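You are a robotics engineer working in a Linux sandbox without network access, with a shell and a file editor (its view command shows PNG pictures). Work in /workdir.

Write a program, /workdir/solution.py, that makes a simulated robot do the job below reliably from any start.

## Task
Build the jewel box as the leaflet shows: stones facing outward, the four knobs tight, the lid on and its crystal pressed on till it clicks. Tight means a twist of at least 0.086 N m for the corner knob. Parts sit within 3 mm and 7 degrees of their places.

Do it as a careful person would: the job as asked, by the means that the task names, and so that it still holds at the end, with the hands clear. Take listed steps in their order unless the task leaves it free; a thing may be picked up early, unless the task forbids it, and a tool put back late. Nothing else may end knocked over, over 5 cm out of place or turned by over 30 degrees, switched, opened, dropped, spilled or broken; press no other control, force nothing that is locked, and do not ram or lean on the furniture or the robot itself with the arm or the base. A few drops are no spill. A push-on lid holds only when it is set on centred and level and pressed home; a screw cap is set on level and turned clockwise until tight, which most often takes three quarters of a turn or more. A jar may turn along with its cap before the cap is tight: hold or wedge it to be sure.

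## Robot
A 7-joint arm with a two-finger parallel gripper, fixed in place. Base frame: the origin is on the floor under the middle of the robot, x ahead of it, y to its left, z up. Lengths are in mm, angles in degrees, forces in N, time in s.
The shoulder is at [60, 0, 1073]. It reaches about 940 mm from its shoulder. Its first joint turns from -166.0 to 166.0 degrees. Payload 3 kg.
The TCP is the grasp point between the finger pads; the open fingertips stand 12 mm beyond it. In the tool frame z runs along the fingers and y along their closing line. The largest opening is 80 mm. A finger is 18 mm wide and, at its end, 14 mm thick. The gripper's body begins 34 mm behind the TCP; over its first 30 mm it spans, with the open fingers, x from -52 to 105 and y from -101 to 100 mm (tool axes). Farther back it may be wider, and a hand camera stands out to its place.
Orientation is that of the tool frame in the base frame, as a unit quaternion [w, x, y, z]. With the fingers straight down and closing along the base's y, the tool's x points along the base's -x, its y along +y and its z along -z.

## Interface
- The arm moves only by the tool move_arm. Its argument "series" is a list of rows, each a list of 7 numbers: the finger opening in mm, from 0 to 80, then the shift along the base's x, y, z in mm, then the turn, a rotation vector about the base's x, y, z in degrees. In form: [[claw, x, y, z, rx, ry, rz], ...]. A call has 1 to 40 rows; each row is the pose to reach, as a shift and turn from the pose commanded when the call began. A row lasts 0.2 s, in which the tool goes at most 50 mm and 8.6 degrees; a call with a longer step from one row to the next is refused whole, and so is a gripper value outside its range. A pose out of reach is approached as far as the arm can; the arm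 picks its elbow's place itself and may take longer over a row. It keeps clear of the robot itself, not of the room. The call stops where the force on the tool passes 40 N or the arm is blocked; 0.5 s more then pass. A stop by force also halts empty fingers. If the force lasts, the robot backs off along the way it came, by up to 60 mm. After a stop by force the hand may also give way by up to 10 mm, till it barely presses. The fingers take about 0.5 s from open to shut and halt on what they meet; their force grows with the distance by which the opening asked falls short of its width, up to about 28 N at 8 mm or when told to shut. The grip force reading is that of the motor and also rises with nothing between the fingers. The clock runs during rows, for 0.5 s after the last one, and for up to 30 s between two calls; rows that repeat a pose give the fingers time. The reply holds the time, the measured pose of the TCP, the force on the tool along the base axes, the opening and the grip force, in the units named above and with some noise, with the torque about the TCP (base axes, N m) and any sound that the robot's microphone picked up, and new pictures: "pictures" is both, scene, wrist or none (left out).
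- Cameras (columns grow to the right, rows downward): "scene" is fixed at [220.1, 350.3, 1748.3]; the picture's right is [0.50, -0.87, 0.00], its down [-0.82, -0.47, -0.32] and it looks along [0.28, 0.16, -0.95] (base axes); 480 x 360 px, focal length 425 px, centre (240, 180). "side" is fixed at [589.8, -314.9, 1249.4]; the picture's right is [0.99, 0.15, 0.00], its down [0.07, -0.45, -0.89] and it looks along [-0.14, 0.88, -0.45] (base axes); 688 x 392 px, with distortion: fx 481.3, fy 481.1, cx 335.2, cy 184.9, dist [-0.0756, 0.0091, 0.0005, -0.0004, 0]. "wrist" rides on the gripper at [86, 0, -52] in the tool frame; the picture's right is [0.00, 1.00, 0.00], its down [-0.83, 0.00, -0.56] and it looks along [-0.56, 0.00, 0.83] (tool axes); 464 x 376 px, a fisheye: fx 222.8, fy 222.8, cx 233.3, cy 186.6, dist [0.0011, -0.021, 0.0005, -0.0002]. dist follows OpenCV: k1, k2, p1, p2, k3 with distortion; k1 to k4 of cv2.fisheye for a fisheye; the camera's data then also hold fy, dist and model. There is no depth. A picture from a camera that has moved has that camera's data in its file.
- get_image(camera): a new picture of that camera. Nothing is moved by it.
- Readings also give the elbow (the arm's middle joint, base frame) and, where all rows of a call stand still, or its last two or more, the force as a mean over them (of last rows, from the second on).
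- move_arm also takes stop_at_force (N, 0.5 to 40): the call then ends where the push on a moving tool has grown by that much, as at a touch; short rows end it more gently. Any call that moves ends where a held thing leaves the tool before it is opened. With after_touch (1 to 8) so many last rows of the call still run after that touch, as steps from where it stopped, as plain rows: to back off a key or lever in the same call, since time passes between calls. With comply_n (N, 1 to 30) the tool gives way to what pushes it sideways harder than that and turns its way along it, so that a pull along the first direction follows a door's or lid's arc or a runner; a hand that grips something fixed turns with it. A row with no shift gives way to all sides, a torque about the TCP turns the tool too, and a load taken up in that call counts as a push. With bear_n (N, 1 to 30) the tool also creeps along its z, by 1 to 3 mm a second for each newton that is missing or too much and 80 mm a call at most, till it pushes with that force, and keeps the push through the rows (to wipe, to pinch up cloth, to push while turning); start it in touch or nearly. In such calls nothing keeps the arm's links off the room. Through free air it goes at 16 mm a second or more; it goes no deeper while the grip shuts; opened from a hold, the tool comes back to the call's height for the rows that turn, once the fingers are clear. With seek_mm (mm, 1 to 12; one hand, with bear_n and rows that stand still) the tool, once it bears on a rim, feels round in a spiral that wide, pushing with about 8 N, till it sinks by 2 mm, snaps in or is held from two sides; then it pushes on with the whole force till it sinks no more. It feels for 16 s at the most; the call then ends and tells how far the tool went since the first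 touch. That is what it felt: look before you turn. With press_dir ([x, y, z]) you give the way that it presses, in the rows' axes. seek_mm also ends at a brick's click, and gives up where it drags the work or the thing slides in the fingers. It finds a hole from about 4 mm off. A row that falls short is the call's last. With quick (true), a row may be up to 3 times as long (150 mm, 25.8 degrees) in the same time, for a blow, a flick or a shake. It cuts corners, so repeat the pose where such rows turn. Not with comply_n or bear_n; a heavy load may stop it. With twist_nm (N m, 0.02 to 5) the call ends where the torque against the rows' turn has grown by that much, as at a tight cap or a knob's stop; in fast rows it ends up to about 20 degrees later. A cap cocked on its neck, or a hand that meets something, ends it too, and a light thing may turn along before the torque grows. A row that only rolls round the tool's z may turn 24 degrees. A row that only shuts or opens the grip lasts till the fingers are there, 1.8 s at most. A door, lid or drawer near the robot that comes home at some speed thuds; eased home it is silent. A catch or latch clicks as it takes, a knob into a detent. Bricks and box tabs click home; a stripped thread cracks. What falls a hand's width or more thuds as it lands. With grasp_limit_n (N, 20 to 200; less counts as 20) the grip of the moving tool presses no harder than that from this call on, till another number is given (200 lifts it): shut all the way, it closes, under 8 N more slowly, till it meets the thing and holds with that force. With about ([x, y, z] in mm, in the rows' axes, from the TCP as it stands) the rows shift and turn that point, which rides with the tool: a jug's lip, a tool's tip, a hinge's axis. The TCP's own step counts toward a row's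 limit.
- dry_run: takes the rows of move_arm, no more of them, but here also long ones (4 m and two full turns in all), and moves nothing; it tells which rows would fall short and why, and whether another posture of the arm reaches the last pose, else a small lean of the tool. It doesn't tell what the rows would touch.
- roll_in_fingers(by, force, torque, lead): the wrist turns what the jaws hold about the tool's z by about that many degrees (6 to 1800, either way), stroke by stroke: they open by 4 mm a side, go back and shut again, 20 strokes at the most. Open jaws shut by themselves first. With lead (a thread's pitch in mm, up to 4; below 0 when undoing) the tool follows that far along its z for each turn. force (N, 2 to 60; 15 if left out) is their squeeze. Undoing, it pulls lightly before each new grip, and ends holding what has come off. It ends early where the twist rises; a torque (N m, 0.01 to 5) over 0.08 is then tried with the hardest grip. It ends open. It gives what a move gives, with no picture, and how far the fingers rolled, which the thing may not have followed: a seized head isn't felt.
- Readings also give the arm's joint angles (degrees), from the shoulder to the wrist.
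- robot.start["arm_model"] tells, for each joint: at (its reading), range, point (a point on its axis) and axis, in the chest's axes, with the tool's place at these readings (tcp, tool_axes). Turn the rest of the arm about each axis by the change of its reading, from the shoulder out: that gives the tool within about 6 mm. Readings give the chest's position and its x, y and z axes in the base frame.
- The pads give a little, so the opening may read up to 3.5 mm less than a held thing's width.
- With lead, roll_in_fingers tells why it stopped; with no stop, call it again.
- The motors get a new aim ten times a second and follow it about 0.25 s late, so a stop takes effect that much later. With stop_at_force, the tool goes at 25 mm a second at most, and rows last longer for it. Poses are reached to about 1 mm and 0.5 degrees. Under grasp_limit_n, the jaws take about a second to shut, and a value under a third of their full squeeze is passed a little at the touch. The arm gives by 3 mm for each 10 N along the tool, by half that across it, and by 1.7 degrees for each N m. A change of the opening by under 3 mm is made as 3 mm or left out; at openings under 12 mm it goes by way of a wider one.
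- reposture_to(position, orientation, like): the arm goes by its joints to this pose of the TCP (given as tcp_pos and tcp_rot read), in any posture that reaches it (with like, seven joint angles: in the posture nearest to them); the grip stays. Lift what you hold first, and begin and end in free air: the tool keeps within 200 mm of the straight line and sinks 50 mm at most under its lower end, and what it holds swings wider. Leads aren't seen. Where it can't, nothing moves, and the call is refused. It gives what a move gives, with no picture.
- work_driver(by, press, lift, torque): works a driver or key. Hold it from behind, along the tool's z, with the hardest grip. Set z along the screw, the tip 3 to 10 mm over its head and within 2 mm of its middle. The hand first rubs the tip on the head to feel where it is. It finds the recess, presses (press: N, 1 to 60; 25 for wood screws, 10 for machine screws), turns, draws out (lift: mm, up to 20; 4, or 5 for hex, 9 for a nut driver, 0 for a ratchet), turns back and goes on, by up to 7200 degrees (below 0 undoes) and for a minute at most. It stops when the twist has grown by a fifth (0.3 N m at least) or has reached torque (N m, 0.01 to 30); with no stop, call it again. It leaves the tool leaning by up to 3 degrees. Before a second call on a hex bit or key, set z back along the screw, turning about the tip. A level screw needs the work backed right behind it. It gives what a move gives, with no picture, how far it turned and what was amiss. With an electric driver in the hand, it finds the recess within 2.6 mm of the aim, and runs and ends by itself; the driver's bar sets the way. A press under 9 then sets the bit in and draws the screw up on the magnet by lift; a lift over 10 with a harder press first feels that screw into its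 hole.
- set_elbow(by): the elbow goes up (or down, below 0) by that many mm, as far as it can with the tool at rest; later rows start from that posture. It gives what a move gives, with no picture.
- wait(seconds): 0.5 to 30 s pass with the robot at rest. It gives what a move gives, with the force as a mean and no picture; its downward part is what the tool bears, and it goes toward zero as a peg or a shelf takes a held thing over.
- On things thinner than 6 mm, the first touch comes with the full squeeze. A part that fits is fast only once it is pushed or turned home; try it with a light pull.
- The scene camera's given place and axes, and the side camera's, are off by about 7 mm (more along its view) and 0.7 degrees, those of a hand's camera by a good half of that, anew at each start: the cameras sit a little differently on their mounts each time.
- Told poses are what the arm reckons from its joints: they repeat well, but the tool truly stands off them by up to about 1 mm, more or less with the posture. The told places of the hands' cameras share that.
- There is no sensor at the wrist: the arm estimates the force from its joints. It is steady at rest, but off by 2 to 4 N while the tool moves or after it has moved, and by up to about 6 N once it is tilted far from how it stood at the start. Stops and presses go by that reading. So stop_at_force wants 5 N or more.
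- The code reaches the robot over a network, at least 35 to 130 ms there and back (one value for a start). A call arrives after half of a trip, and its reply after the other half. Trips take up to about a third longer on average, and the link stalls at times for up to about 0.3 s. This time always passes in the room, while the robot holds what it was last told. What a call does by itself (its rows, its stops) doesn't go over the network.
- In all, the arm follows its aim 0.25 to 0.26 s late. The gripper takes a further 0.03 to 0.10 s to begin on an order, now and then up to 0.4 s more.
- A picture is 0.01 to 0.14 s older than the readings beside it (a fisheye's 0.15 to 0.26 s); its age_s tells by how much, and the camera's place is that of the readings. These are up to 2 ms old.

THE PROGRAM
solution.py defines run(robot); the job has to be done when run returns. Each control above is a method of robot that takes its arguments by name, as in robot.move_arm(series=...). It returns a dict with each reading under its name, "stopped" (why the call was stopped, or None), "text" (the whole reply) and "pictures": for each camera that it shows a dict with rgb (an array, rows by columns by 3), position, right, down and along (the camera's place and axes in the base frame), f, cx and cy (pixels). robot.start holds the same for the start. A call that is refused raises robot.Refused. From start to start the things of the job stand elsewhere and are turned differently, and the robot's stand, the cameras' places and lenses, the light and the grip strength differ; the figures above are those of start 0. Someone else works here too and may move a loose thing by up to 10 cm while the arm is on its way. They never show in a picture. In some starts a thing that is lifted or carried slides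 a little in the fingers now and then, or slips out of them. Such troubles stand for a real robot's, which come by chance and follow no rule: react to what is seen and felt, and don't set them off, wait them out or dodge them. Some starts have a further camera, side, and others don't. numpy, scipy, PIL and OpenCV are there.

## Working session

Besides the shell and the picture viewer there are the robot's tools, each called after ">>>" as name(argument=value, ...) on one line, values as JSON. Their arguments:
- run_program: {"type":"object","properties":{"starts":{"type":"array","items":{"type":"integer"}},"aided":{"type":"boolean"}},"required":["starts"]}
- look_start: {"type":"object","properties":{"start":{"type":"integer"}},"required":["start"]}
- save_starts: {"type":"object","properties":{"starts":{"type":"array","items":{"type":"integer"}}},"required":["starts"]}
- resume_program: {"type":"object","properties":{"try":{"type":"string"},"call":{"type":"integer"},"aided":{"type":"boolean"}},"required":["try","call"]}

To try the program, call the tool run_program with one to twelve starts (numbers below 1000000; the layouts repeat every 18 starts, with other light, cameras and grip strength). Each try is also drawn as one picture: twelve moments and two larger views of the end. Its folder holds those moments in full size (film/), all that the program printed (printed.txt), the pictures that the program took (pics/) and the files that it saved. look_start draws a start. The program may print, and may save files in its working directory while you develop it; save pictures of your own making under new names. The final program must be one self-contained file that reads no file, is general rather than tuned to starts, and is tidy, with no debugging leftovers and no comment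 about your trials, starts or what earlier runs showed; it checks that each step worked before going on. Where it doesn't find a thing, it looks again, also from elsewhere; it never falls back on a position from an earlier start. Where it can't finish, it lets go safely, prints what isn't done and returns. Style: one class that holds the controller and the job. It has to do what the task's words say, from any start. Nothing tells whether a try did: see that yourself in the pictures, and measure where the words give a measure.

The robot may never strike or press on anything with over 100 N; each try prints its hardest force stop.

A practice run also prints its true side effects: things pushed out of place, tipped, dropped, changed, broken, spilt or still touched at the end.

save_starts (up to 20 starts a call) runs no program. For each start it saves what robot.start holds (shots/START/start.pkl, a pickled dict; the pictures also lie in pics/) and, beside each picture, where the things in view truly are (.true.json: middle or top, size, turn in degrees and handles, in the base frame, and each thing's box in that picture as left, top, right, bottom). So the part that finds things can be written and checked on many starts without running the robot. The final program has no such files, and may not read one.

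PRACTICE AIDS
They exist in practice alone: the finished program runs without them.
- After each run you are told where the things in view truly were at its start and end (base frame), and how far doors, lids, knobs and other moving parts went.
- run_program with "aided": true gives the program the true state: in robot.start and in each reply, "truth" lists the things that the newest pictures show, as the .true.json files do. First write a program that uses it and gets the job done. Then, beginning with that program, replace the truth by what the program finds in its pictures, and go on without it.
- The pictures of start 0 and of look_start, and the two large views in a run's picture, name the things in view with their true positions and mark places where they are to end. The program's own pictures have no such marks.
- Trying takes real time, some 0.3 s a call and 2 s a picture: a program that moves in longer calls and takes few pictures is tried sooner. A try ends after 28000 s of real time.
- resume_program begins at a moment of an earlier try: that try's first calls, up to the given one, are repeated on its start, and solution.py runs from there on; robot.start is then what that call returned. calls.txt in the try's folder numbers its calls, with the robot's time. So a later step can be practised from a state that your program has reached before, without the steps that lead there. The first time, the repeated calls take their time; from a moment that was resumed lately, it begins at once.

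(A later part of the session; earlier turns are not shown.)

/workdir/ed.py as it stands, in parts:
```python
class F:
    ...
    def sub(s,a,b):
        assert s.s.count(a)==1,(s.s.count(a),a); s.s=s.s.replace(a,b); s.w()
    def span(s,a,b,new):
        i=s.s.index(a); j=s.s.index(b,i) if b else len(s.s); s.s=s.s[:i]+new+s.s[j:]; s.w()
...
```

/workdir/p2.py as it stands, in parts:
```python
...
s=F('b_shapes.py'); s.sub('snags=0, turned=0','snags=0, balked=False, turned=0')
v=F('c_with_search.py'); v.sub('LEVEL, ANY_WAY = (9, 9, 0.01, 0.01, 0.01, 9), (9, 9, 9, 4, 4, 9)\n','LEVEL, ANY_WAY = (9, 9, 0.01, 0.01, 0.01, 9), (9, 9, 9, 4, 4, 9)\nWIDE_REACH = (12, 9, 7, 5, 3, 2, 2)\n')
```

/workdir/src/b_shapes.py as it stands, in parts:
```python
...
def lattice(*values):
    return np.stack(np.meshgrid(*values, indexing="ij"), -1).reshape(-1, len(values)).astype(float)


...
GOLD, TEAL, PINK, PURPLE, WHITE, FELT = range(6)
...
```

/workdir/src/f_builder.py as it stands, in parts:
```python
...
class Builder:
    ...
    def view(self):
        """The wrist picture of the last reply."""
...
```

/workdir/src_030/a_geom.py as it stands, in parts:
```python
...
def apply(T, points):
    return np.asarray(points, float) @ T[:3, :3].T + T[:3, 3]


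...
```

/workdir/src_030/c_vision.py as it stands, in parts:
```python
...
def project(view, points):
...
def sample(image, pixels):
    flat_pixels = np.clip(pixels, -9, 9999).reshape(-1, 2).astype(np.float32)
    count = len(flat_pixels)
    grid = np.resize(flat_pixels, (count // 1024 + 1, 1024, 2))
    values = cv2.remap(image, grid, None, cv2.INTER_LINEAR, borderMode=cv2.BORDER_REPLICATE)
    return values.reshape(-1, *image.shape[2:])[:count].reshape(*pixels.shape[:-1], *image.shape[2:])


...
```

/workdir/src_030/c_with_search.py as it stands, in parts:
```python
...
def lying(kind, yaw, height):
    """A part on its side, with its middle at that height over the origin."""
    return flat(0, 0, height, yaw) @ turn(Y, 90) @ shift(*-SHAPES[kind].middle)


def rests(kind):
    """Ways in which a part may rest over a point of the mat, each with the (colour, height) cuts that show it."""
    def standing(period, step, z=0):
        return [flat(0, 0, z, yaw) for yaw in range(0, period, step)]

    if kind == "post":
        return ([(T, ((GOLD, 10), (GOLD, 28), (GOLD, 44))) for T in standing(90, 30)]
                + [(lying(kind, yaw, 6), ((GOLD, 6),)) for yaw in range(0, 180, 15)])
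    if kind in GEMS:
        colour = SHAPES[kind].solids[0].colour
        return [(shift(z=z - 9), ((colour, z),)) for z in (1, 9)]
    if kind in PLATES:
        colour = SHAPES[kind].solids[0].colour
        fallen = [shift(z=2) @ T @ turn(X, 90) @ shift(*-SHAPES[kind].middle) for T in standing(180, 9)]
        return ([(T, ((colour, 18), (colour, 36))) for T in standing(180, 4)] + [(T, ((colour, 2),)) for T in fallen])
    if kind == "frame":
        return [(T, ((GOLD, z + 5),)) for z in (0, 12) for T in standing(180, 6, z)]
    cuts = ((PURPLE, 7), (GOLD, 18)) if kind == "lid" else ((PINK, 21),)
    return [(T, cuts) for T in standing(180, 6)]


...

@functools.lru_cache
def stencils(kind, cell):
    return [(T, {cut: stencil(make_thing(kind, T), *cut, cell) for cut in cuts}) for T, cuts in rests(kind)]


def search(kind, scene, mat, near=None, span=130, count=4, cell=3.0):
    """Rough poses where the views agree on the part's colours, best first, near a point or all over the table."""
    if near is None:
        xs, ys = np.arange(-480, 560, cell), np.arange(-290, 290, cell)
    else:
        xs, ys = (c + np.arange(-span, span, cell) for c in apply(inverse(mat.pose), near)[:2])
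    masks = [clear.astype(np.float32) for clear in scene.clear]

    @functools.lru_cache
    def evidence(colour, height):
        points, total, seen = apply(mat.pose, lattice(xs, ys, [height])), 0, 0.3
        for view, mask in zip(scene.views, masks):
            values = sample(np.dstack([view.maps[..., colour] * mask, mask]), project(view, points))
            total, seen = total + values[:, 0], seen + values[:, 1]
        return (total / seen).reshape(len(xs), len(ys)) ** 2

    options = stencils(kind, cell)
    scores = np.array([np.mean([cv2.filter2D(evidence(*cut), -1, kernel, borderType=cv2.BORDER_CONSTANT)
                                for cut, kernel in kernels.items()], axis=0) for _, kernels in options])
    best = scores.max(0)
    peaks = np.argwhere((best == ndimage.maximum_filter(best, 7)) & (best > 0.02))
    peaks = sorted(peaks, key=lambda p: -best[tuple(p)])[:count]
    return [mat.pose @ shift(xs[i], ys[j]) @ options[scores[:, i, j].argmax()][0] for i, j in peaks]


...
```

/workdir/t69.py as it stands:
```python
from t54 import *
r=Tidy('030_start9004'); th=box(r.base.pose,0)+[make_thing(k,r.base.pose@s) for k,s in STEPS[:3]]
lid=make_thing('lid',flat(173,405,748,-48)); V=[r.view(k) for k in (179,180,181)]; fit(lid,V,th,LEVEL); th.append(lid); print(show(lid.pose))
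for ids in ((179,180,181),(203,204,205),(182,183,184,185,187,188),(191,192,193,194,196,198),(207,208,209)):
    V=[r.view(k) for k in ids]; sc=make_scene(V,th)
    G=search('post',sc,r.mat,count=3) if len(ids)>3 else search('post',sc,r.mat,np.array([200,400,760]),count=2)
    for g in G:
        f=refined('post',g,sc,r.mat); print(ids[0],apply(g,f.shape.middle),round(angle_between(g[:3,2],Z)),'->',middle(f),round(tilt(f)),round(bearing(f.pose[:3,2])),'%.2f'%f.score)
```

```bash
cd /workdir; python - <<'E'
from ed import F
f=F('c_with_search.py')
f.sub("""                + [(lying(kind, yaw, 6), ((GOLD, 6),)) for yaw in range(0, 180, 15)])""",
"""                + [(lying(kind, yaw, z), ((GOLD, z),)) for yaw in range(0, 180, 15) for z in (6, 22)])""")
E
python t69.py
```

```text
[172.71 405.19 748.   -48.47   0.  ]
179 [220.66 415.91 776.  ] 0 -> [219.32 417.37 776.13] 6 -42 0.49
203 [218.43 413.9  776.  ] 0 -> [216.41 413.9  776.  ] 0 119 0.50
182 [518.17 313.27 754.  ] 90 -> [511.74 317.69 753.91] 86 -51 0.56
182 [538.25 290.98 754.  ] 90 -> [531.61 289.85 758.  ] 90 -50 0.60
182 [474.91 338.9  770.  ] 90 -> [479.76 344.33 758.  ] 90 -44 0.59
191 [439.23 347.15 770.  ] 90 -> [446.1  343.62 762.56] 93 35 0.50
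191 [414.93 329.3  770.  ] 90 -> [422.87 322.18 758.  ] 90 42 0.46
191 [526.65 312.83 754.  ] 90 -> [545.05 312.76 747.06] 94 -45 0.42
207 [216.42 416.13 776.  ] 0 -> [215.12 416.47 776.  ] 0 101 0.50
```

```bash
cd /workdir; python - <<'E'
from ed import F
f=F('c_with_search.py')
f.span("    masks = [clear.astype(np.float32) for clear in scene.clear]","    options = stencils(kind, cell)",'''
    @functools.lru_cache
    def layers(colour):
        """For each view, the colour and where it counts: clear of known things, or in front of one of another colour."""
        maps = [view.maps[..., colour] for view in scene.views]
        alike = [ndimage.maximum_filter((known == colour) | (known == WHITE), 9) for known in scene.colours]
        masks = [np.maximum(clear, own * ~same) for clear, own, same in zip(scene.clear, maps, alike)]
        return [np.dstack([own * mask, mask]) for own, mask in zip(maps, masks)]

    @functools.lru_cache
    def evidence(colour, height):
        points = apply(mat.pose, lattice(xs, ys, [height]))
        total, seen = sum(sample(layer, project(view, points)) for view, layer in zip(scene.views, layers(colour))).T
        return (total / (seen + 0.3)).reshape(len(xs), len(ys)) ** 2

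''')
E
python t69.py; grep -l "find_parts" t*.py
```

```text
[172.71 405.19 748.   -48.47   0.  ]
179 [200.82 402.08 770.  ] 90 -> [200.06 401.44 767.32] 90 45 0.76
203 [198.59 400.07 770.  ] 90 -> [200.25 401.21 767.67] 90 45 0.74
182 [201.96 399.94 770.  ] 90 -> [200.52 401.64 767.53] 90 45 0.74
182 [518.17 313.27 754.  ] 90 -> [511.74 317.69 753.91] 86 -51 0.56
182 [538.25 290.98 754.  ] 90 -> [531.61 289.85 758.  ] 90 -50 0.60
191 [199.95 402.17 770.  ] 90 -> [200.29 401.46 767.8 ] 90 45 0.76
191 [439.23 347.15 770.  ] 90 -> [446.1  343.62 762.56] 93 35 0.50
191 [414.93 329.3  770.  ] 90 -> [422.87 322.18 758.  ] 90 42 0.46
207 [198.59 400.07 770.  ] 90 -> [199.93 401.44 767.27] 90 45 0.79
```

```bash
cd /workdir && wc -l src/*.py solution.py && diff -r src src_030 | head -150
```

```text
   100 src/a_geom.py
   234 src/b_shapes.py
   219 src/c_vision.py
   295 src/c_with_search.py
   107 src/d_arm.py
   184 src/e_job.py
   862 src/f_builder.py
  1979 solution.py
  3980 total
diff -r src/c_with_search.py src_030/c_with_search.py
92c92
<                 + [(lying(kind, yaw, z), ((GOLD, z),)) for yaw in range(0, 180, 15) for z in (6, 22)])
---
>                 + [(lying(kind, yaw, 6), ((GOLD, 6),)) for yaw in range(0, 180, 15)])
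129,136c129
< 
<     @functools.lru_cache
<     def layers(colour):
<         """For each view, the colour and where it counts: clear of known things, or in front of one of another colour."""
<         maps = [view.maps[..., colour] for view in scene.views]
<         alike = [ndimage.maximum_filter((known == colour) | (known == WHITE), 9) for known in scene.colours]
<         masks = [np.maximum(clear, own * ~same) for clear, own, same in zip(scene.clear, maps, alike)]
<         return [np.dstack([own * mask, mask]) for own, mask in zip(maps, masks)]
---
>     masks = [clear.astype(np.float32) for clear in scene.clear]
140,142c133,137
<         points = apply(mat.pose, lattice(xs, ys, [height]))
<         total, seen = sum(sample(layer, project(view, points)) for view, layer in zip(scene.views, layers(colour))).T
<         return (total / (seen + 0.3)).reshape(len(xs), len(ys)) ** 2
---
>         points, total, seen = apply(mat.pose, lattice(xs, ys, [height])), 0, 0.3
>         for view, mask in zip(scene.views, masks):
>             values = sample(np.dstack([view.maps[..., colour] * mask, mask]), project(view, points))
>             total, seen = total + values[:, 0], seen + values[:, 1]
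>         return (total / seen).reshape(len(xs), len(ys)) ** 2
```

```bash
cd /workdir && cat src/f_builder.py
```

```text
class Setback(Exception):
    """A step went wrong in a way that a fresh look and another attempt may mend."""


class Builder:
    """Drives the arm, keeps track of the parts and builds the box."""

    def __init__(self, robot):
        self.robot, self.reply = robot, robot.start
        self.arm, self.aim = make_arm(robot.start), reported_pose(robot.start)
        self.opening = float(robot.start["opening"])
        self.mount, self.gains = np.eye(4), np.ones(3)
        self.mat = self.leaflet = self.base = self.held = self.grip = self.way_back = self.missed = None
        self.parts, self.failed, self.heard, self.width = [], [], "", 0.0
        self.jolted = self.bumped = False  # the base may have moved a little; anything may have moved far

    # ------------------------------------------------------------ moving

    @property
    def tool(self):
        return reported_pose(self.reply)

    @property
    def mounted(self):
        return [part for part in self.parts if part.seat is not None]

    @property
    def loose(self):
        return [part for part in self.parts if part.seat is None and part is not self.base]

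    def others(self, *left_out):
        """The things in the room, without the held one and those left out."""
        things = [self.leaflet, *self.parts]
        return [t for t in things if t and t is not self.held and not any(t is u for u in left_out)]

    def take_reply(self, reply, resync=False):
        self.reply = reply
        self.heard += str(reply.get("heard", ""))
        self.bumped |= any(word in (reply["stopped"] or "") for word in ("passed its limit", "blocked"))
        if resync or reply["stopped"] or "out of reach" in reply["text"]:
            self.aim = self.tool
        if self.held:
            self.held.pose = self.tool @ self.grip
            if "left the tool" in reply["text"] or reply["opening"] < EMPTY:
                part, self.held = self.held, None
                part.pose = rested(part.kind, part.pose, self.mat)
                raise Setback(f"the {part.kind} slipped out of the fingers")

    def move(self, poses, opening=None, **options):
        """Runs the tool through the poses. Returns whether a touch, asked for in the options, ended the move."""
        self.opening = self.opening if opening is None else float(np.clip(opening, 0, 80))
        pictures = options.pop("pictures", "none")
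        for first in range(0, len(poses), 20):
            batch = poses[first:first + 20]
            rows = [[self.opening, *difference(T, self.aim).tolist()] for T in batch]
            reply = self.robot.move_arm(series=rows, pictures=pictures if first + 20 >= len(poses) else "none", **options)
            self.aim = batch[-1]
            self.take_reply(reply, resync="bear_n" in options)
            if reply["stopped"] and options:
                return True
            if reply["stopped"] or "out of reach" in reply["text"]:
                raise Setback(f"the arm stopped on its way: {reply['stopped'] or 'out of reach'}")
        return False

    def go(self, poses, opening=None, **options):
        """A move through free air that comes to rest; what the tool then stands off its aim is counted in."""
        self.move([*poses, poses[-1], poses[-1]], opening, **options)
        error, slack = difference(self.tool, self.aim), np.array([0.5, 0.5, 0.5, 0.3, 0.3, 0.3])
        self.aim = nudged(self.aim, error - np.clip(error, -slack, slack))

    def feel(self, T, force=8, slow=8):
        """Goes straight to the pose, slowly, and the last stretch more so. Returns whether it touched something first."""
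        near = nudged(T, np.r_[unit(difference(self.aim, T)[:3]) * min(slow, distance(self.aim, T)), 0, 0, 0])
        return self.move(glide(self.aim, near, step=5) + glide(near, T, step=2), stop_at_force=force)

    def rise(self, by):
        self.go(glide(self.aim, raised(self.aim, by), step=15))

    def set_fingers(self, opening):
        self.move([self.aim] * 2, opening)

    def hand(self, opening):
        """Boxes for the hand and what it holds, with room under that for sliding."""
        boxes = hand_boxes(opening)
        if self.held:
            points = apply(self.grip, self.held.shape.points)
            boxes = np.vstack([hand_boxes(self.reply["opening"]), [[points.min(0), points.max(0) + 6 * Z]]])
        return boxes

    def route(self, T, roll, boxes):
        """The legs of the lowest way to the pose that stays clear of things and within reach; else the best one."""
        world, best = make_world(self.mat, self.others()), (-np.inf, None)
        wanted = min(clearance(world, end, boxes, 25) for end in (self.aim, T)) - 1
        for level in max(self.aim[2, 3], T[2, 3]) + np.array([-np.inf, 0, 30, 60, 100, 150, 200]):
            start, end = (raised(U, max(level - U[2, 3], 0)) for U in (self.aim, T))
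            halfway = glide(start, end, roll, count=2)[0]
            for swerve in (0, 70, -70):
                bend = shift(*swerve * unit((halfway[:3, 3] - self.arm.points[0]) * [1, 1, 0])) @ halfway
                across = [(start, bend, roll / 2), (bend, end, roll / 2)] if swerve else [(start, end, roll)]
                legs = [(self.aim, start, 0), *across, (end, T, 0)]
                margin = min(clearance(world, U, boxes, 25) for leg in legs for U in glide(*leg, step=20)) - wanted
                if margin > best[0]:
                    passed = [U for leg in legs for U in glide(*leg)][:-1:2]
                    margin = min(margin, 0) - 4 * any(joints_for(self.arm, U, 0.3) is None for U in passed)
                if margin > best[0]:
                    best = margin, legs
                if margin >= 0:
                    return legs
        self.note("route", best[0], wanted)
        if best[0] + wanted < 0:
            raise Setback("there is no free way for the hand")
        return best[1]

    def mend_posture(self):
        """Brings an elbow that has drifted aside back up, with the hand raised as far as its swing asks."""
        world, boxes = make_world(self.mat, self.others()), self.hand(self.opening)
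        for _ in range(5):
            now, joints = np.array(self.reply["joint angles"]), joints_for(self.arm, self.aim, 0)
            if joints is None or abs(now[2] - joints[2]) < min(12 + abs(now[1]), 30):
                return
            swing = [forward(self.arm, now + share * (joints - now))[0] for share in np.linspace(0, 1, 12)]
            if min(clearance(world, U, boxes) for U in swing) > 25:
                self.note("elbow", now, joints, max(distance(U, self.aim) for U in swing))
                quaternion = np.roll(Rotation.from_matrix(self.aim[:3, :3]).as_quat(), 1)
                self.take_reply(self.robot.reposture_to(position=self.aim[:3, 3].tolist(), orientation=quaternion.tolist(),
                                                        like=joints.tolist()), resync=True)
                self.note("elbow'", self.reply["joint angles"], self.reply["tcp_pos"], self.reply["stopped"])
                return
            self.rise(35)

    def travel(self, T, opening=None, **options):
        """Goes from free air to free air, as directly as the things in between allow."""
        self.failed.append(T)
        joints = joints_for(self.arm, T)
        if joints is None:
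            raise Setback("the place is out of reach")
        self.mend_posture()
        roll, path = winding(joints) - winding(self.reply["joint angles"]), []
        for start, end, leg_roll in self.route(T, roll, self.hand(max(self.opening, opening or 0))):
            if np.abs(difference(start, end)).max() > 0.01 or abs(leg_roll) > 180:
                path += glide(start, end, leg_roll, 25 if end[2, 3] < start[2, 3] - 20 else 45) + [end]
        self.go(path[:-1] or [T], opening, **options)
        self.failed.pop()

    def hover(self, T, height, opening=None, **options):
        """Travels to that height over the pose, or higher where the way down gets narrow before it."""
        world, boxes = make_world(self.mat, self.others()), self.hand(self.opening if opening is None else opening)
        narrow = [rise + 10 for rise in np.arange(height, 110, 10) if clearance(world, raised(T, rise), boxes, 8) < 6]
        self.travel(raised(T, max([height, *narrow])), opening, **options)

    # ------------------------------------------------------------ looking

    def view(self):
        """The wrist picture of the last reply."""
        view = develop(make_view(self.reply["pictures"]["wrist"]), self.gains)
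        view.eye = view.told @ self.mount
        view.hand = [Record(shape=hand_shape(round(self.reply["opening"])), pose=self.tool)]
        if self.held:
            view.hand.append(make_thing(self.held.kind, self.held.pose))
        return view

    def look_from(self, poses):
        """Pictures from the poses, each raised and drawn into easier reach as far as need be."""
        world, boxes = make_world(self.mat, self.others()), self.hand(80)
        places = []
        for T in poses:
            outward = (T[:3, 3] - self.arm.points[0]) * [1, 1, 0]
            easier = unit(outward) * np.sign(550 - np.linalg.norm(outward))
            for pull, rise in sorted(lattice(range(0, 200, 20), range(0, 120, 15)), key=sum):
                U = shift(*(pull * easier + rise * Z)) @ T
                if clearance(world, U, boxes) > 18 and (joints := joints_for(self.arm, U)) is not None:
                    places.append((joints[6], U))
                    break
        views = []
        while places:
            places.sort(key=lambda place: -abs(place[0] - self.reply["joint angles"][6]))
            self.travel(places.pop()[1], None if self.held else 80, pictures="wrist")
            views.append(self.view())
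        if not views:
            raise Setback("there is no place to look from")
        return views

    def look_round(self, thing, count=3, turned=0):
        """Pictures of the thing from several sides."""
        centre = middle(thing)
        place = (*centre[:2], top_of(thing) + (40 if thing.kind == "base" else 60))
        first = bearing(centre - self.arm.points[0]) + 55 + turned
        spread = {2: (-75, 75), 3: (-120, 0, 120), 4: (-135, -45, 45, 130)}[count]
        return self.look_from([tool_pose(place, first + side) for side in spread])

    def survey(self, round_number=0):
        shots = SURVEYS[round_number % len(SURVEYS)]
        return self.look_from([self.mat.pose @ tool_pose((x, y, z), heading, 10) for x, y, z, heading in shots])

    def find_workplace(self):
        """Finds the mat and the leaflet, and takes the first survey of the table."""
        pictures = self.robot.start["pictures"]
        first = [develop(make_view(pictures[camera]), self.gains) for camera in ("scene", "wrist")]
        self.mat, score = find_mat(first)
        for side in (45, -45):
            if score < 0.4:
                self.go(glide(self.aim, turn(Z, side) @ reported_pose(self.robot.start)), pictures="both")
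                first = [develop(make_view(self.reply["pictures"][camera]), self.gains) for camera in ("scene", "wrist")]
                self.mat, score = find_mat(first)
        if score < 0.4:
            raise Setback("the mat is not to be seen")
        self.leaflet = find_leaflet(first[:1], self.mat)
        views = self.survey()
        self.mat, _ = find_mat(views)
        self.gains = felt_gains(views, self.mat)
        views = [develop(view, self.gains) for view in views]
        fit(self.mat, views, (), (30, 30, 30, 0.01, 0.01, 5), (24, 18, 12, 8, 6, 4, 3, 3))
        self.leaflet = find_leaflet([first[0], *views], self.mat)
        return views

    def find_parts(self, views, kinds=SEARCH_ORDER):
        """Adds the parts of the kit that the views show and that are not known yet."""
        for kind in kinds:
            wanted = max(1, sum(kind == step for step, _ in STEPS))
            while sum(part.kind == kind for part in self.parts) < wanted:
                scene = make_scene(views, self.others())
                part = (locate(kind, racks_for(kind, self.mat), scene, self.mat)
                        or locate(kind, search(kind, scene, self.mat, count=3), scene, self.mat))
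                if not part:
                    break
                if kind == "post":
                    outward = self.mat.pose[:3, :2] @ (apply(inverse(self.mat.pose), middle(part))[:2] / MAT_SIZE) ** 7
                    part.pose = head_toward(part, unit(outward) + 2 * Z)
                self.parts.append(part)

    def calibrate(self):
        """Measures the base, and with it how the camera sits on the hand."""
        place = (*self.base.pose[:2, 3], self.base.pose[2, 3] + 135)
        outward = bearing(self.base.pose[:3, 3] - self.arm.points[0])
        views = self.look_round(self.base, 4)
        views += self.look_from([tool_pose(place, outward + 90, pitch) @ shift(x=-pitch) for pitch in (28, -22)])
        if not self.remeasure(self.base, views):
            return False
        self.base.pose = aligned(self.base.pose, Z, Z)
        mount = fit_mount(self.mount, [self.base], views, self.others(self.base))
        shares = [edge_equations(view, self.base, self.others(self.base), 2)[3].mean() for view in views]
        if min(shares) < 0.5 * max(shares):
            return False
        self.mount = mount
        return True

    def prepare(self):
        views = self.find_workplace()
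        for attempt in range(4):
            self.parts = []
            self.find_parts(views, ["base"])
            self.base = self.mat.base = next(iter(self.parts), None)
            if self.base and self.calibrate():
                break
            views = self.survey(attempt + 1)
        else:
            raise Setback("the base is not to be found")
        for view in views:
            view.eye = view.told @ self.mount
        self.mat.pose[2, 3] = self.base.pose[2, 3]
        fit(self.mat, views, self.others(), (9, 9, 0.01, 0.01, 0.01, 2))
        settle_leaflet(self.leaflet, views, self.mat)
        self.find_parts(views)

    def remeasure(self, part, views):
        """Finds a loose part in close views, near where it was. Returns whether its pose is now clear."""
        scene = make_scene(views, self.others(part))
        found = locate(part.kind, [part.pose], scene, self.mat)
        if not found or found.score < 0.65:
            guesses = search(part.kind, scene, self.mat, middle(part), count=2)
            found = best_of(filter(None, [found, locate(part.kind, guesses, scene, self.mat)]))
        if not found:
            return False
        if part.kind in ("post", *PLATES):
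            fall = part.pose[:3, 2] if tilt(part) > 45 else unit((middle(found) - middle(part)) * [1, 1, 0])
            notch = notch_side(found, scene) if "divider" in part.kind else 0
            found.pose = head_toward(found, fall + 2 * Z + 5 * notch)
        part.pose, part.score, yaw = found.pose, found.score, 0
        if part.kind == "post" and tilt(part) < 25:
< truncated lines 282-568 >
...T, count=3)), T, step)
                 for more, step in steps for T, cost in touches]
        cost, *plan = min(plans, key=lambda plan: plan[0], default=[np.inf])
        self.note("drag", cost, len(steps), len(touches))
        return plan if cost < np.inf else None

    def drag(self, part, T, step):
        """Sets the shut fingers on the part, at the pose, and draws it along by the step."""
        self.hover(T, 35, 0)
        self.feel(raised(T, -4), 6)
        self.move(glide(self.aim, step @ self.aim, step=4), bear_n=7, press_dir=[0, 0, -1])
        part.pose = step @ part.pose
        self.rise(45)

    def regrasp(self, part):
        """Sets the part down upright, or nearer to that, or where it is easier to take.

        Where it can't be taken, the neighbour in the way is moved, or the part is drawn into the open.
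        """
        near = [p for p in self.loose if p.kind in ("post", "lid", *GEMS) and 0 < distance(p.pose, part.pose) < 150]
        for thing in [part] if self.takable(part) else [p for p in near if self.takable(part, p)]:
            if (thing is part or self.remeasure(thing, self.look_round(thing))) and (plan := self.plan_regrasp(thing)):
                place = plan[1] @ inverse(plan[0]) @ thing.pose
                self.pick(thing, plan[0])
                return self.set_down(place @ inverse(self.grip))
        part.snags += 1
        self.doubt_leaflet(part)
        if part.snags == 2:
            self.take_stock(1)
        elif (part.kind not in PLATES or tilt(part) > 45) and (plan := self.plan_drag(part)):
            return self.drag(part, *plan)
        raise Setback(f"there is no way to take the {part.kind}")

    def doubt_leaflet(self, part):
        """The leaflet's place is known to a few mm only: assumes it farther from a part that it seems to block."""
        ways = apply(self.leaflet.pose, self.leaflet.shape.cloud) - middle(part)
        nearest = ways[np.linalg.norm(ways, axis=1).argmin()]
        if np.linalg.norm(nearest) < 50:
            self.leaflet.pose = shift(*3 * unit(nearest * [1, 1, 0])) @ self.leaflet.pose

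    def shut_in(self, part):
        """Whether the box will have grown too close round a loose part by the time that its turn comes."""
        last = max(k for k, (kind, _) in enumerate(STEPS) if kind == part.kind)
        box = [make_thing(kind, self.base.pose @ seat) for kind, seat in STEPS[:last]]
        world = make_world(self.mat, [self.leaflet, self.base, *box])
        return all(room(world, T, gape(part, T), 3) < 3 for T, _, _ in regrasps(part, self.mat))

    def make_room(self):
        """Moves parts into the open that could no longer be taken once the box has grown."""
        for part in self.loose:
            if part.kind in ("post", "lid", *GEMS) and distance(part.pose, self.base.pose) < 180 and self.shut_in(part):
                self.note("shut in", part.kind)
                if self.remeasure(part, self.look_round(part)) and self.shut_in(part) and self.plan_regrasp(part):
                    self.regrasp(part)

    def free_hand(self):
        """Brings the hand into free air, and puts what it holds back where it came from."""
        self.aim = self.tool
        if not self.held and self.opening == 0:
            self.set_fingers(self.reply["opening"] + 10)
        self.rise(np.clip(self.mat.pose[2, 3] + 190 - self.aim[2, 3], 5, 70))
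        if self.held:
            self.set_down(self.way_back)

    # ------------------------------------------------------------ mounting

    def carry_to(self, seat):
        """Brings the held part over its seat, with the grip and the base measured afresh."""
        height = max(map(top_of, [self.base, *self.mounted])) + 28 - (self.base.pose @ seat)[2, 3]
        for _ in range(2):
            self.travel(raised(self.base.pose @ seat, height) @ inverse(self.grip), pictures="wrist")
            if self.held.kind not in PLATES:
                self.measure_slide()
            if self.check_base([self.view()], 0.3):
                return self.go([raised(self.base.pose @ seat, height) @ inverse(self.grip)])
            self.find_base()
        raise Setback("the base does not stay in its place")

    def lower(self, target):
        """Lowers the held part until it bears on something. Returns how far it is then over its target."""
        part = self.held
        self.feel(raised(self.aim, target[2, 3] - 8 - part.pose[2, 3]), slow=17)
        gap = part.pose[2, 3] - target[2, 3]
        if part.kind == "lid" and gap > SEATED:
            self.move([self.aim], pictures="wrist")
            on_rim = raised(part.pose, min(4 - gap, 0))
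            self.correct_grip(scored("lid", on_rim, self.grip_scene(), (1, 1, 0.5, 0.01, 0.01, 3), WIDE_REACH).pose)
        elif part.kind not in PLATES and gap > ENTERED.get(part.kind, 5):
            self.move([self.aim], pictures="wrist")
            self.measure_slide(6, gap + 1)
        self.note("lower", part.pose[2, 3] - target[2, 3], difference(part.pose, target)[[0, 1, 5]], self.reply["wrist_force"])
        return part.pose[2, 3] - target[2, 3]

    def insert(self, target, down):
        """Lowers the held part until its gap counts as down; on a rim, it tries a little to each side and feels round.

        A plate that stops high up has most likely turned in the fingers, and is not worked against its neighbours.
        """
        part, gap = self.held, self.lower(target)
        for x, y in ASIDES[part.kind != "lid":]:
            if down(gap) or part.kind in PLATES and gap > SLID[1] and not part.balked:
                break
            self.jolted = True
            self.rise(3)
            self.go([raised(target @ shift(x, y), gap + 3) @ inverse(self.grip)])
            gap = self.lower(target)
        if not down(gap) and part.kind in ("post", *GEMS):
            self.go([raised(target, gap + 1) @ inverse(self.grip)])
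            self.move([self.aim] * 3, bear_n=9, seek_mm=3, press_dir=[0, 0, -1])
            self.note("seek", self.reply["stopped"])
            gap = self.lower(target)
        entered = down(gap) or part.kind in PLATES and gap < SLID[1]
        if not entered or gap < -4 or distance(raised(target, gap), part.pose) > 5.5:
            part.snags, part.balked, self.jolted = part.snags + 1, True, True
            if part.kind in PLATES:
                self.way_back = self.open_place()
            raise Setback(f"the {part.kind} does not go into its place")

    def probe(self, part, T):
        """How far over its seat a part stands, felt on its top with the shut fingers of a tool placed like T."""
        touch = raised(T, top_of(part) + 1 - lowest_point(T, 0))
        self.travel(raised(touch, 32), 0)
        self.feel(raised(touch, -5))
        height = self.tool[2, 3] - touch[2, 3]
        self.rise(40)
        self.note("probe", height)
        return height

    def roll(self, knob, degrees, torque):
        """Turns the knob between the fingers. Returns whether it got as stiff as the torque.

        The hand wanders a little from stroke to stroke, and takes the box along.
        """
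        before, self.opening, self.jolted = self.tool, WIDTHS["knob"] + 10, True
        self.take_reply(self.robot.roll_in_fingers(by=degrees, torque=torque, lead=np.sign(degrees) * PITCH), resync=True)
        self.place_base(shift(*difference(self.tool, before)[:2]) @ self.base.pose)
        knob.turned += self.reply.get("fingers rolled", 0)
        stop = self.reply["stopped"] or ""
        self.note("roll", self.reply.get("fingers rolled"), stop, self.tool[:3, 3], self.heard[-30:])
        if "nothing" in stop:
            self.rise(40)
            self.verify(knob)
            raise Setback("the fingers have lost the knob")
        return "torque" in stop

    def reach_round(self, knob):
        """Brings the open fingers round a knob on its rod, unless they are there."""
        height = 12 + np.clip(RIDE - PITCH * knob.turned / 360, 0, RIDE)
        grip = pinch(apply(knob.pose, (0, 0, height)), bearing(knob.pose[:3, 3] - self.arm.points[0]) + 45)
        if distance(self.aim, grip) > 8:
            self.hover(grip, 40, WIDTHS["knob"] + 12)
            if self.feel(grip) and distance(self.tool, grip) > 4:
                self.jolted = True
                raise Setback("the fingers do not get round the knob")

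    def tighten(self, knob):
        """Screws down a knob that sits on its rod until the twist shows it tight, twice over, and it is felt to be down."""
        for _ in range(5):
            self.reach_round(knob)
            if self.roll(knob, 1800, KNOB_TWIST) and self.roll(knob, 90, KNOB_TWIST):
                self.rise(40)
                if self.probe(knob, tool_pose(apply(knob.pose, (0, 0, 30)), heading_of(self.aim))) < PROBED:
                    knob.fast = True
                    return
                self.reach_round(knob)
                self.roll(knob, -400, 2 * KNOB_TWIST)
        self.rise(40)
        self.verify(knob)
        raise Setback("the knob does not get tight")

    def press(self, crystal):
        """Presses on the crystal's top with shut fingers, harder each time, until it clicks."""
        outward = bearing(crystal.pose[:3, 3] - self.arm.points[0])
        touch = tool_pose((*crystal.pose[:2, 3], top_of(crystal) + 12), outward + 45)
        self.travel(raised(touch, 30), 0)
        self.feel(raised(touch, -5), 6)
        for force in (20, 26, 32):
            pressed = self.aim
            self.move(glide(pressed, raised(pressed, -14), step=0.7), stop_at_force=force)
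            self.go(glide(self.aim, pressed, step=5))
            if "snap" in self.heard:
                break
        self.rise(50)

    def verify(self, part):
        """Checks that a part is in its seat: by sight, and a plate, whose faces mirror the box, by touch."""
        self.measure_base()
        for count in (2, 4):
            views = self.look_round(self.base, count)
            if not self.check_base(views, 0.4):
                self.find_base()
                views = self.look_round(self.base, count)
            if part.kind in PLATES:
                height = self.probe(part, part.pose @ part.grasp)
                seated, found = abs(height) < PROBED, raised(part.pose, max(height, 0))
            else:
                scene, large = make_scene(views, self.others(part)), part.kind in ("frame", "lid")
                freedom, reaches = (ANY_WAY, WIDE_REACH) if large else ((2, 2, 4, 1, 1, 2), (4, 3, 2, 2))
                seen = scored(part.kind, part.pose, scene, freedom, reaches)
                self.note("verify", seen.score, difference(seen.pose, part.pose))
                on_rim = part.kind == "lid" and seen.pose[2, 3] > part.pose[2, 3] + 1.7
                seated, found = seen.score > 0.3 and not (on_rim or large and distance(seen.pose, part.pose) > 3), seen.pose
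            if seated:
                if part.kind == "lid":
                    part.seat = shift(*(inverse(self.base.pose) @ found - part.seat)[:2, 3]) @ part.seat
                return
        part.pose, part.seat, part.snags = found, None, part.snags + 1
        raise Setback(f"the {part.kind} does not sit as it should")

    def bring(self, kind, seat):
        """Takes a part of the kind and puts it into the seat. Returns it."""
        if kind == "crystal":
            seat = shift(*self.part_in(*STEPS[-2]).seat[:2, 3]) @ seat
        for _ in range(8):
            part = self.fetch(kind)
            if part.turned and np.linalg.norm(middle(part) - apply(self.base.pose @ seat, part.shape.middle)) < 10:
                part.seat, part.pose = seat, self.base.pose @ seat  # a knob that is on its thread must not be lifted
                return part
            plan = self.plan_install(part, self.base.pose @ seat) if tilt(part) < 20 else None
            if plan:
                break
            self.regrasp(part)
        else:
            raise Setback(f"the {kind} does not come to stand")
        part.grasp, seat = plan[0], seat @ plan[1]
        self.pick(part, part.pose @ part.grasp)
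        self.carry_to(seat)
        self.heard = ""
        self.insert(self.base.pose @ seat, functools.partial(landed, part))
        if kind == "crystal":
            self.move([self.aim] * 8, bear_n=30)
            self.note("press", self.held.pose[2, 3] - (self.base.pose @ seat)[2, 3], self.heard)
        if kind == "knob":
            self.held = None
        else:
            self.let_go()
        part.seat, part.pose, part.fast = seat, self.base.pose @ seat, kind not in GEMS
        if kind == "knob":
            part.turned = 0
            self.roll(part, 150, KNOB_TWIST)
        return part

    def part_in(self, kind, seat):
        return next((part for part in self.mounted if part.kind == kind and distance(part.seat, seat) < 10), None)

    def mount_part(self, kind, seat):
        """One step of the leaflet, taken up from wherever it has got to."""
        self.measure_base()
        part = self.part_in(kind, seat) or self.bring(kind, seat)
        if kind != "knob":
            self.verify(part)
        elif not part.fast:
            self.tighten(part)
        if kind == "crystal":
            if "snap" not in self.heard:
                self.press(part)
                self.verify(part)
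            if "snap" not in self.heard:
                raise Setback("the crystal does not click")
            part.fast = True

    def persist(self, action, *arguments):
        """Tries the action until it goes through, with the hand freed after each setback."""
        for attempt in range(ATTEMPTS):
            try:
                if attempt and self.mat:
                    self.free_hand()
                return action(*arguments)
            except (Setback, self.robot.Refused, np.linalg.LinAlgError) as setback:
                self.note("SETBACK", setback, self.reply["tcp_pos"], self.reply["joint angles"], self.reply["text"][-200:])
                print(f"Setback: {setback}.")
        raise Setback("too many setbacks")

    def build(self):
        try:
            self.persist(self.prepare)
            self.persist(self.make_room)
            for kind, seat in STEPS:
                self.persist(self.mount_part, kind, seat)
            self.persist(self.rise, 80)
            print("The jewel box is built.")
        except Setback:
            left = [kind for kind, seat in STEPS if not ((part := self.part_in(kind, seat)) and part.fast)]
            print("Not done: " + ", ".join(left) + ".")
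            self.give_up()

    def give_up(self):
        """Lets go of what is held, as gently as it still can, and lifts the hand."""
        try:
            self.persist(self.free_hand)
        except Setback:
            with contextlib.suppress(Setback, self.robot.Refused):
                if self.held:
                    self.feel(raised(self.aim, self.mat.pose[2, 3] - self.aim[2, 3]), 6)
                    self.let_go()
```

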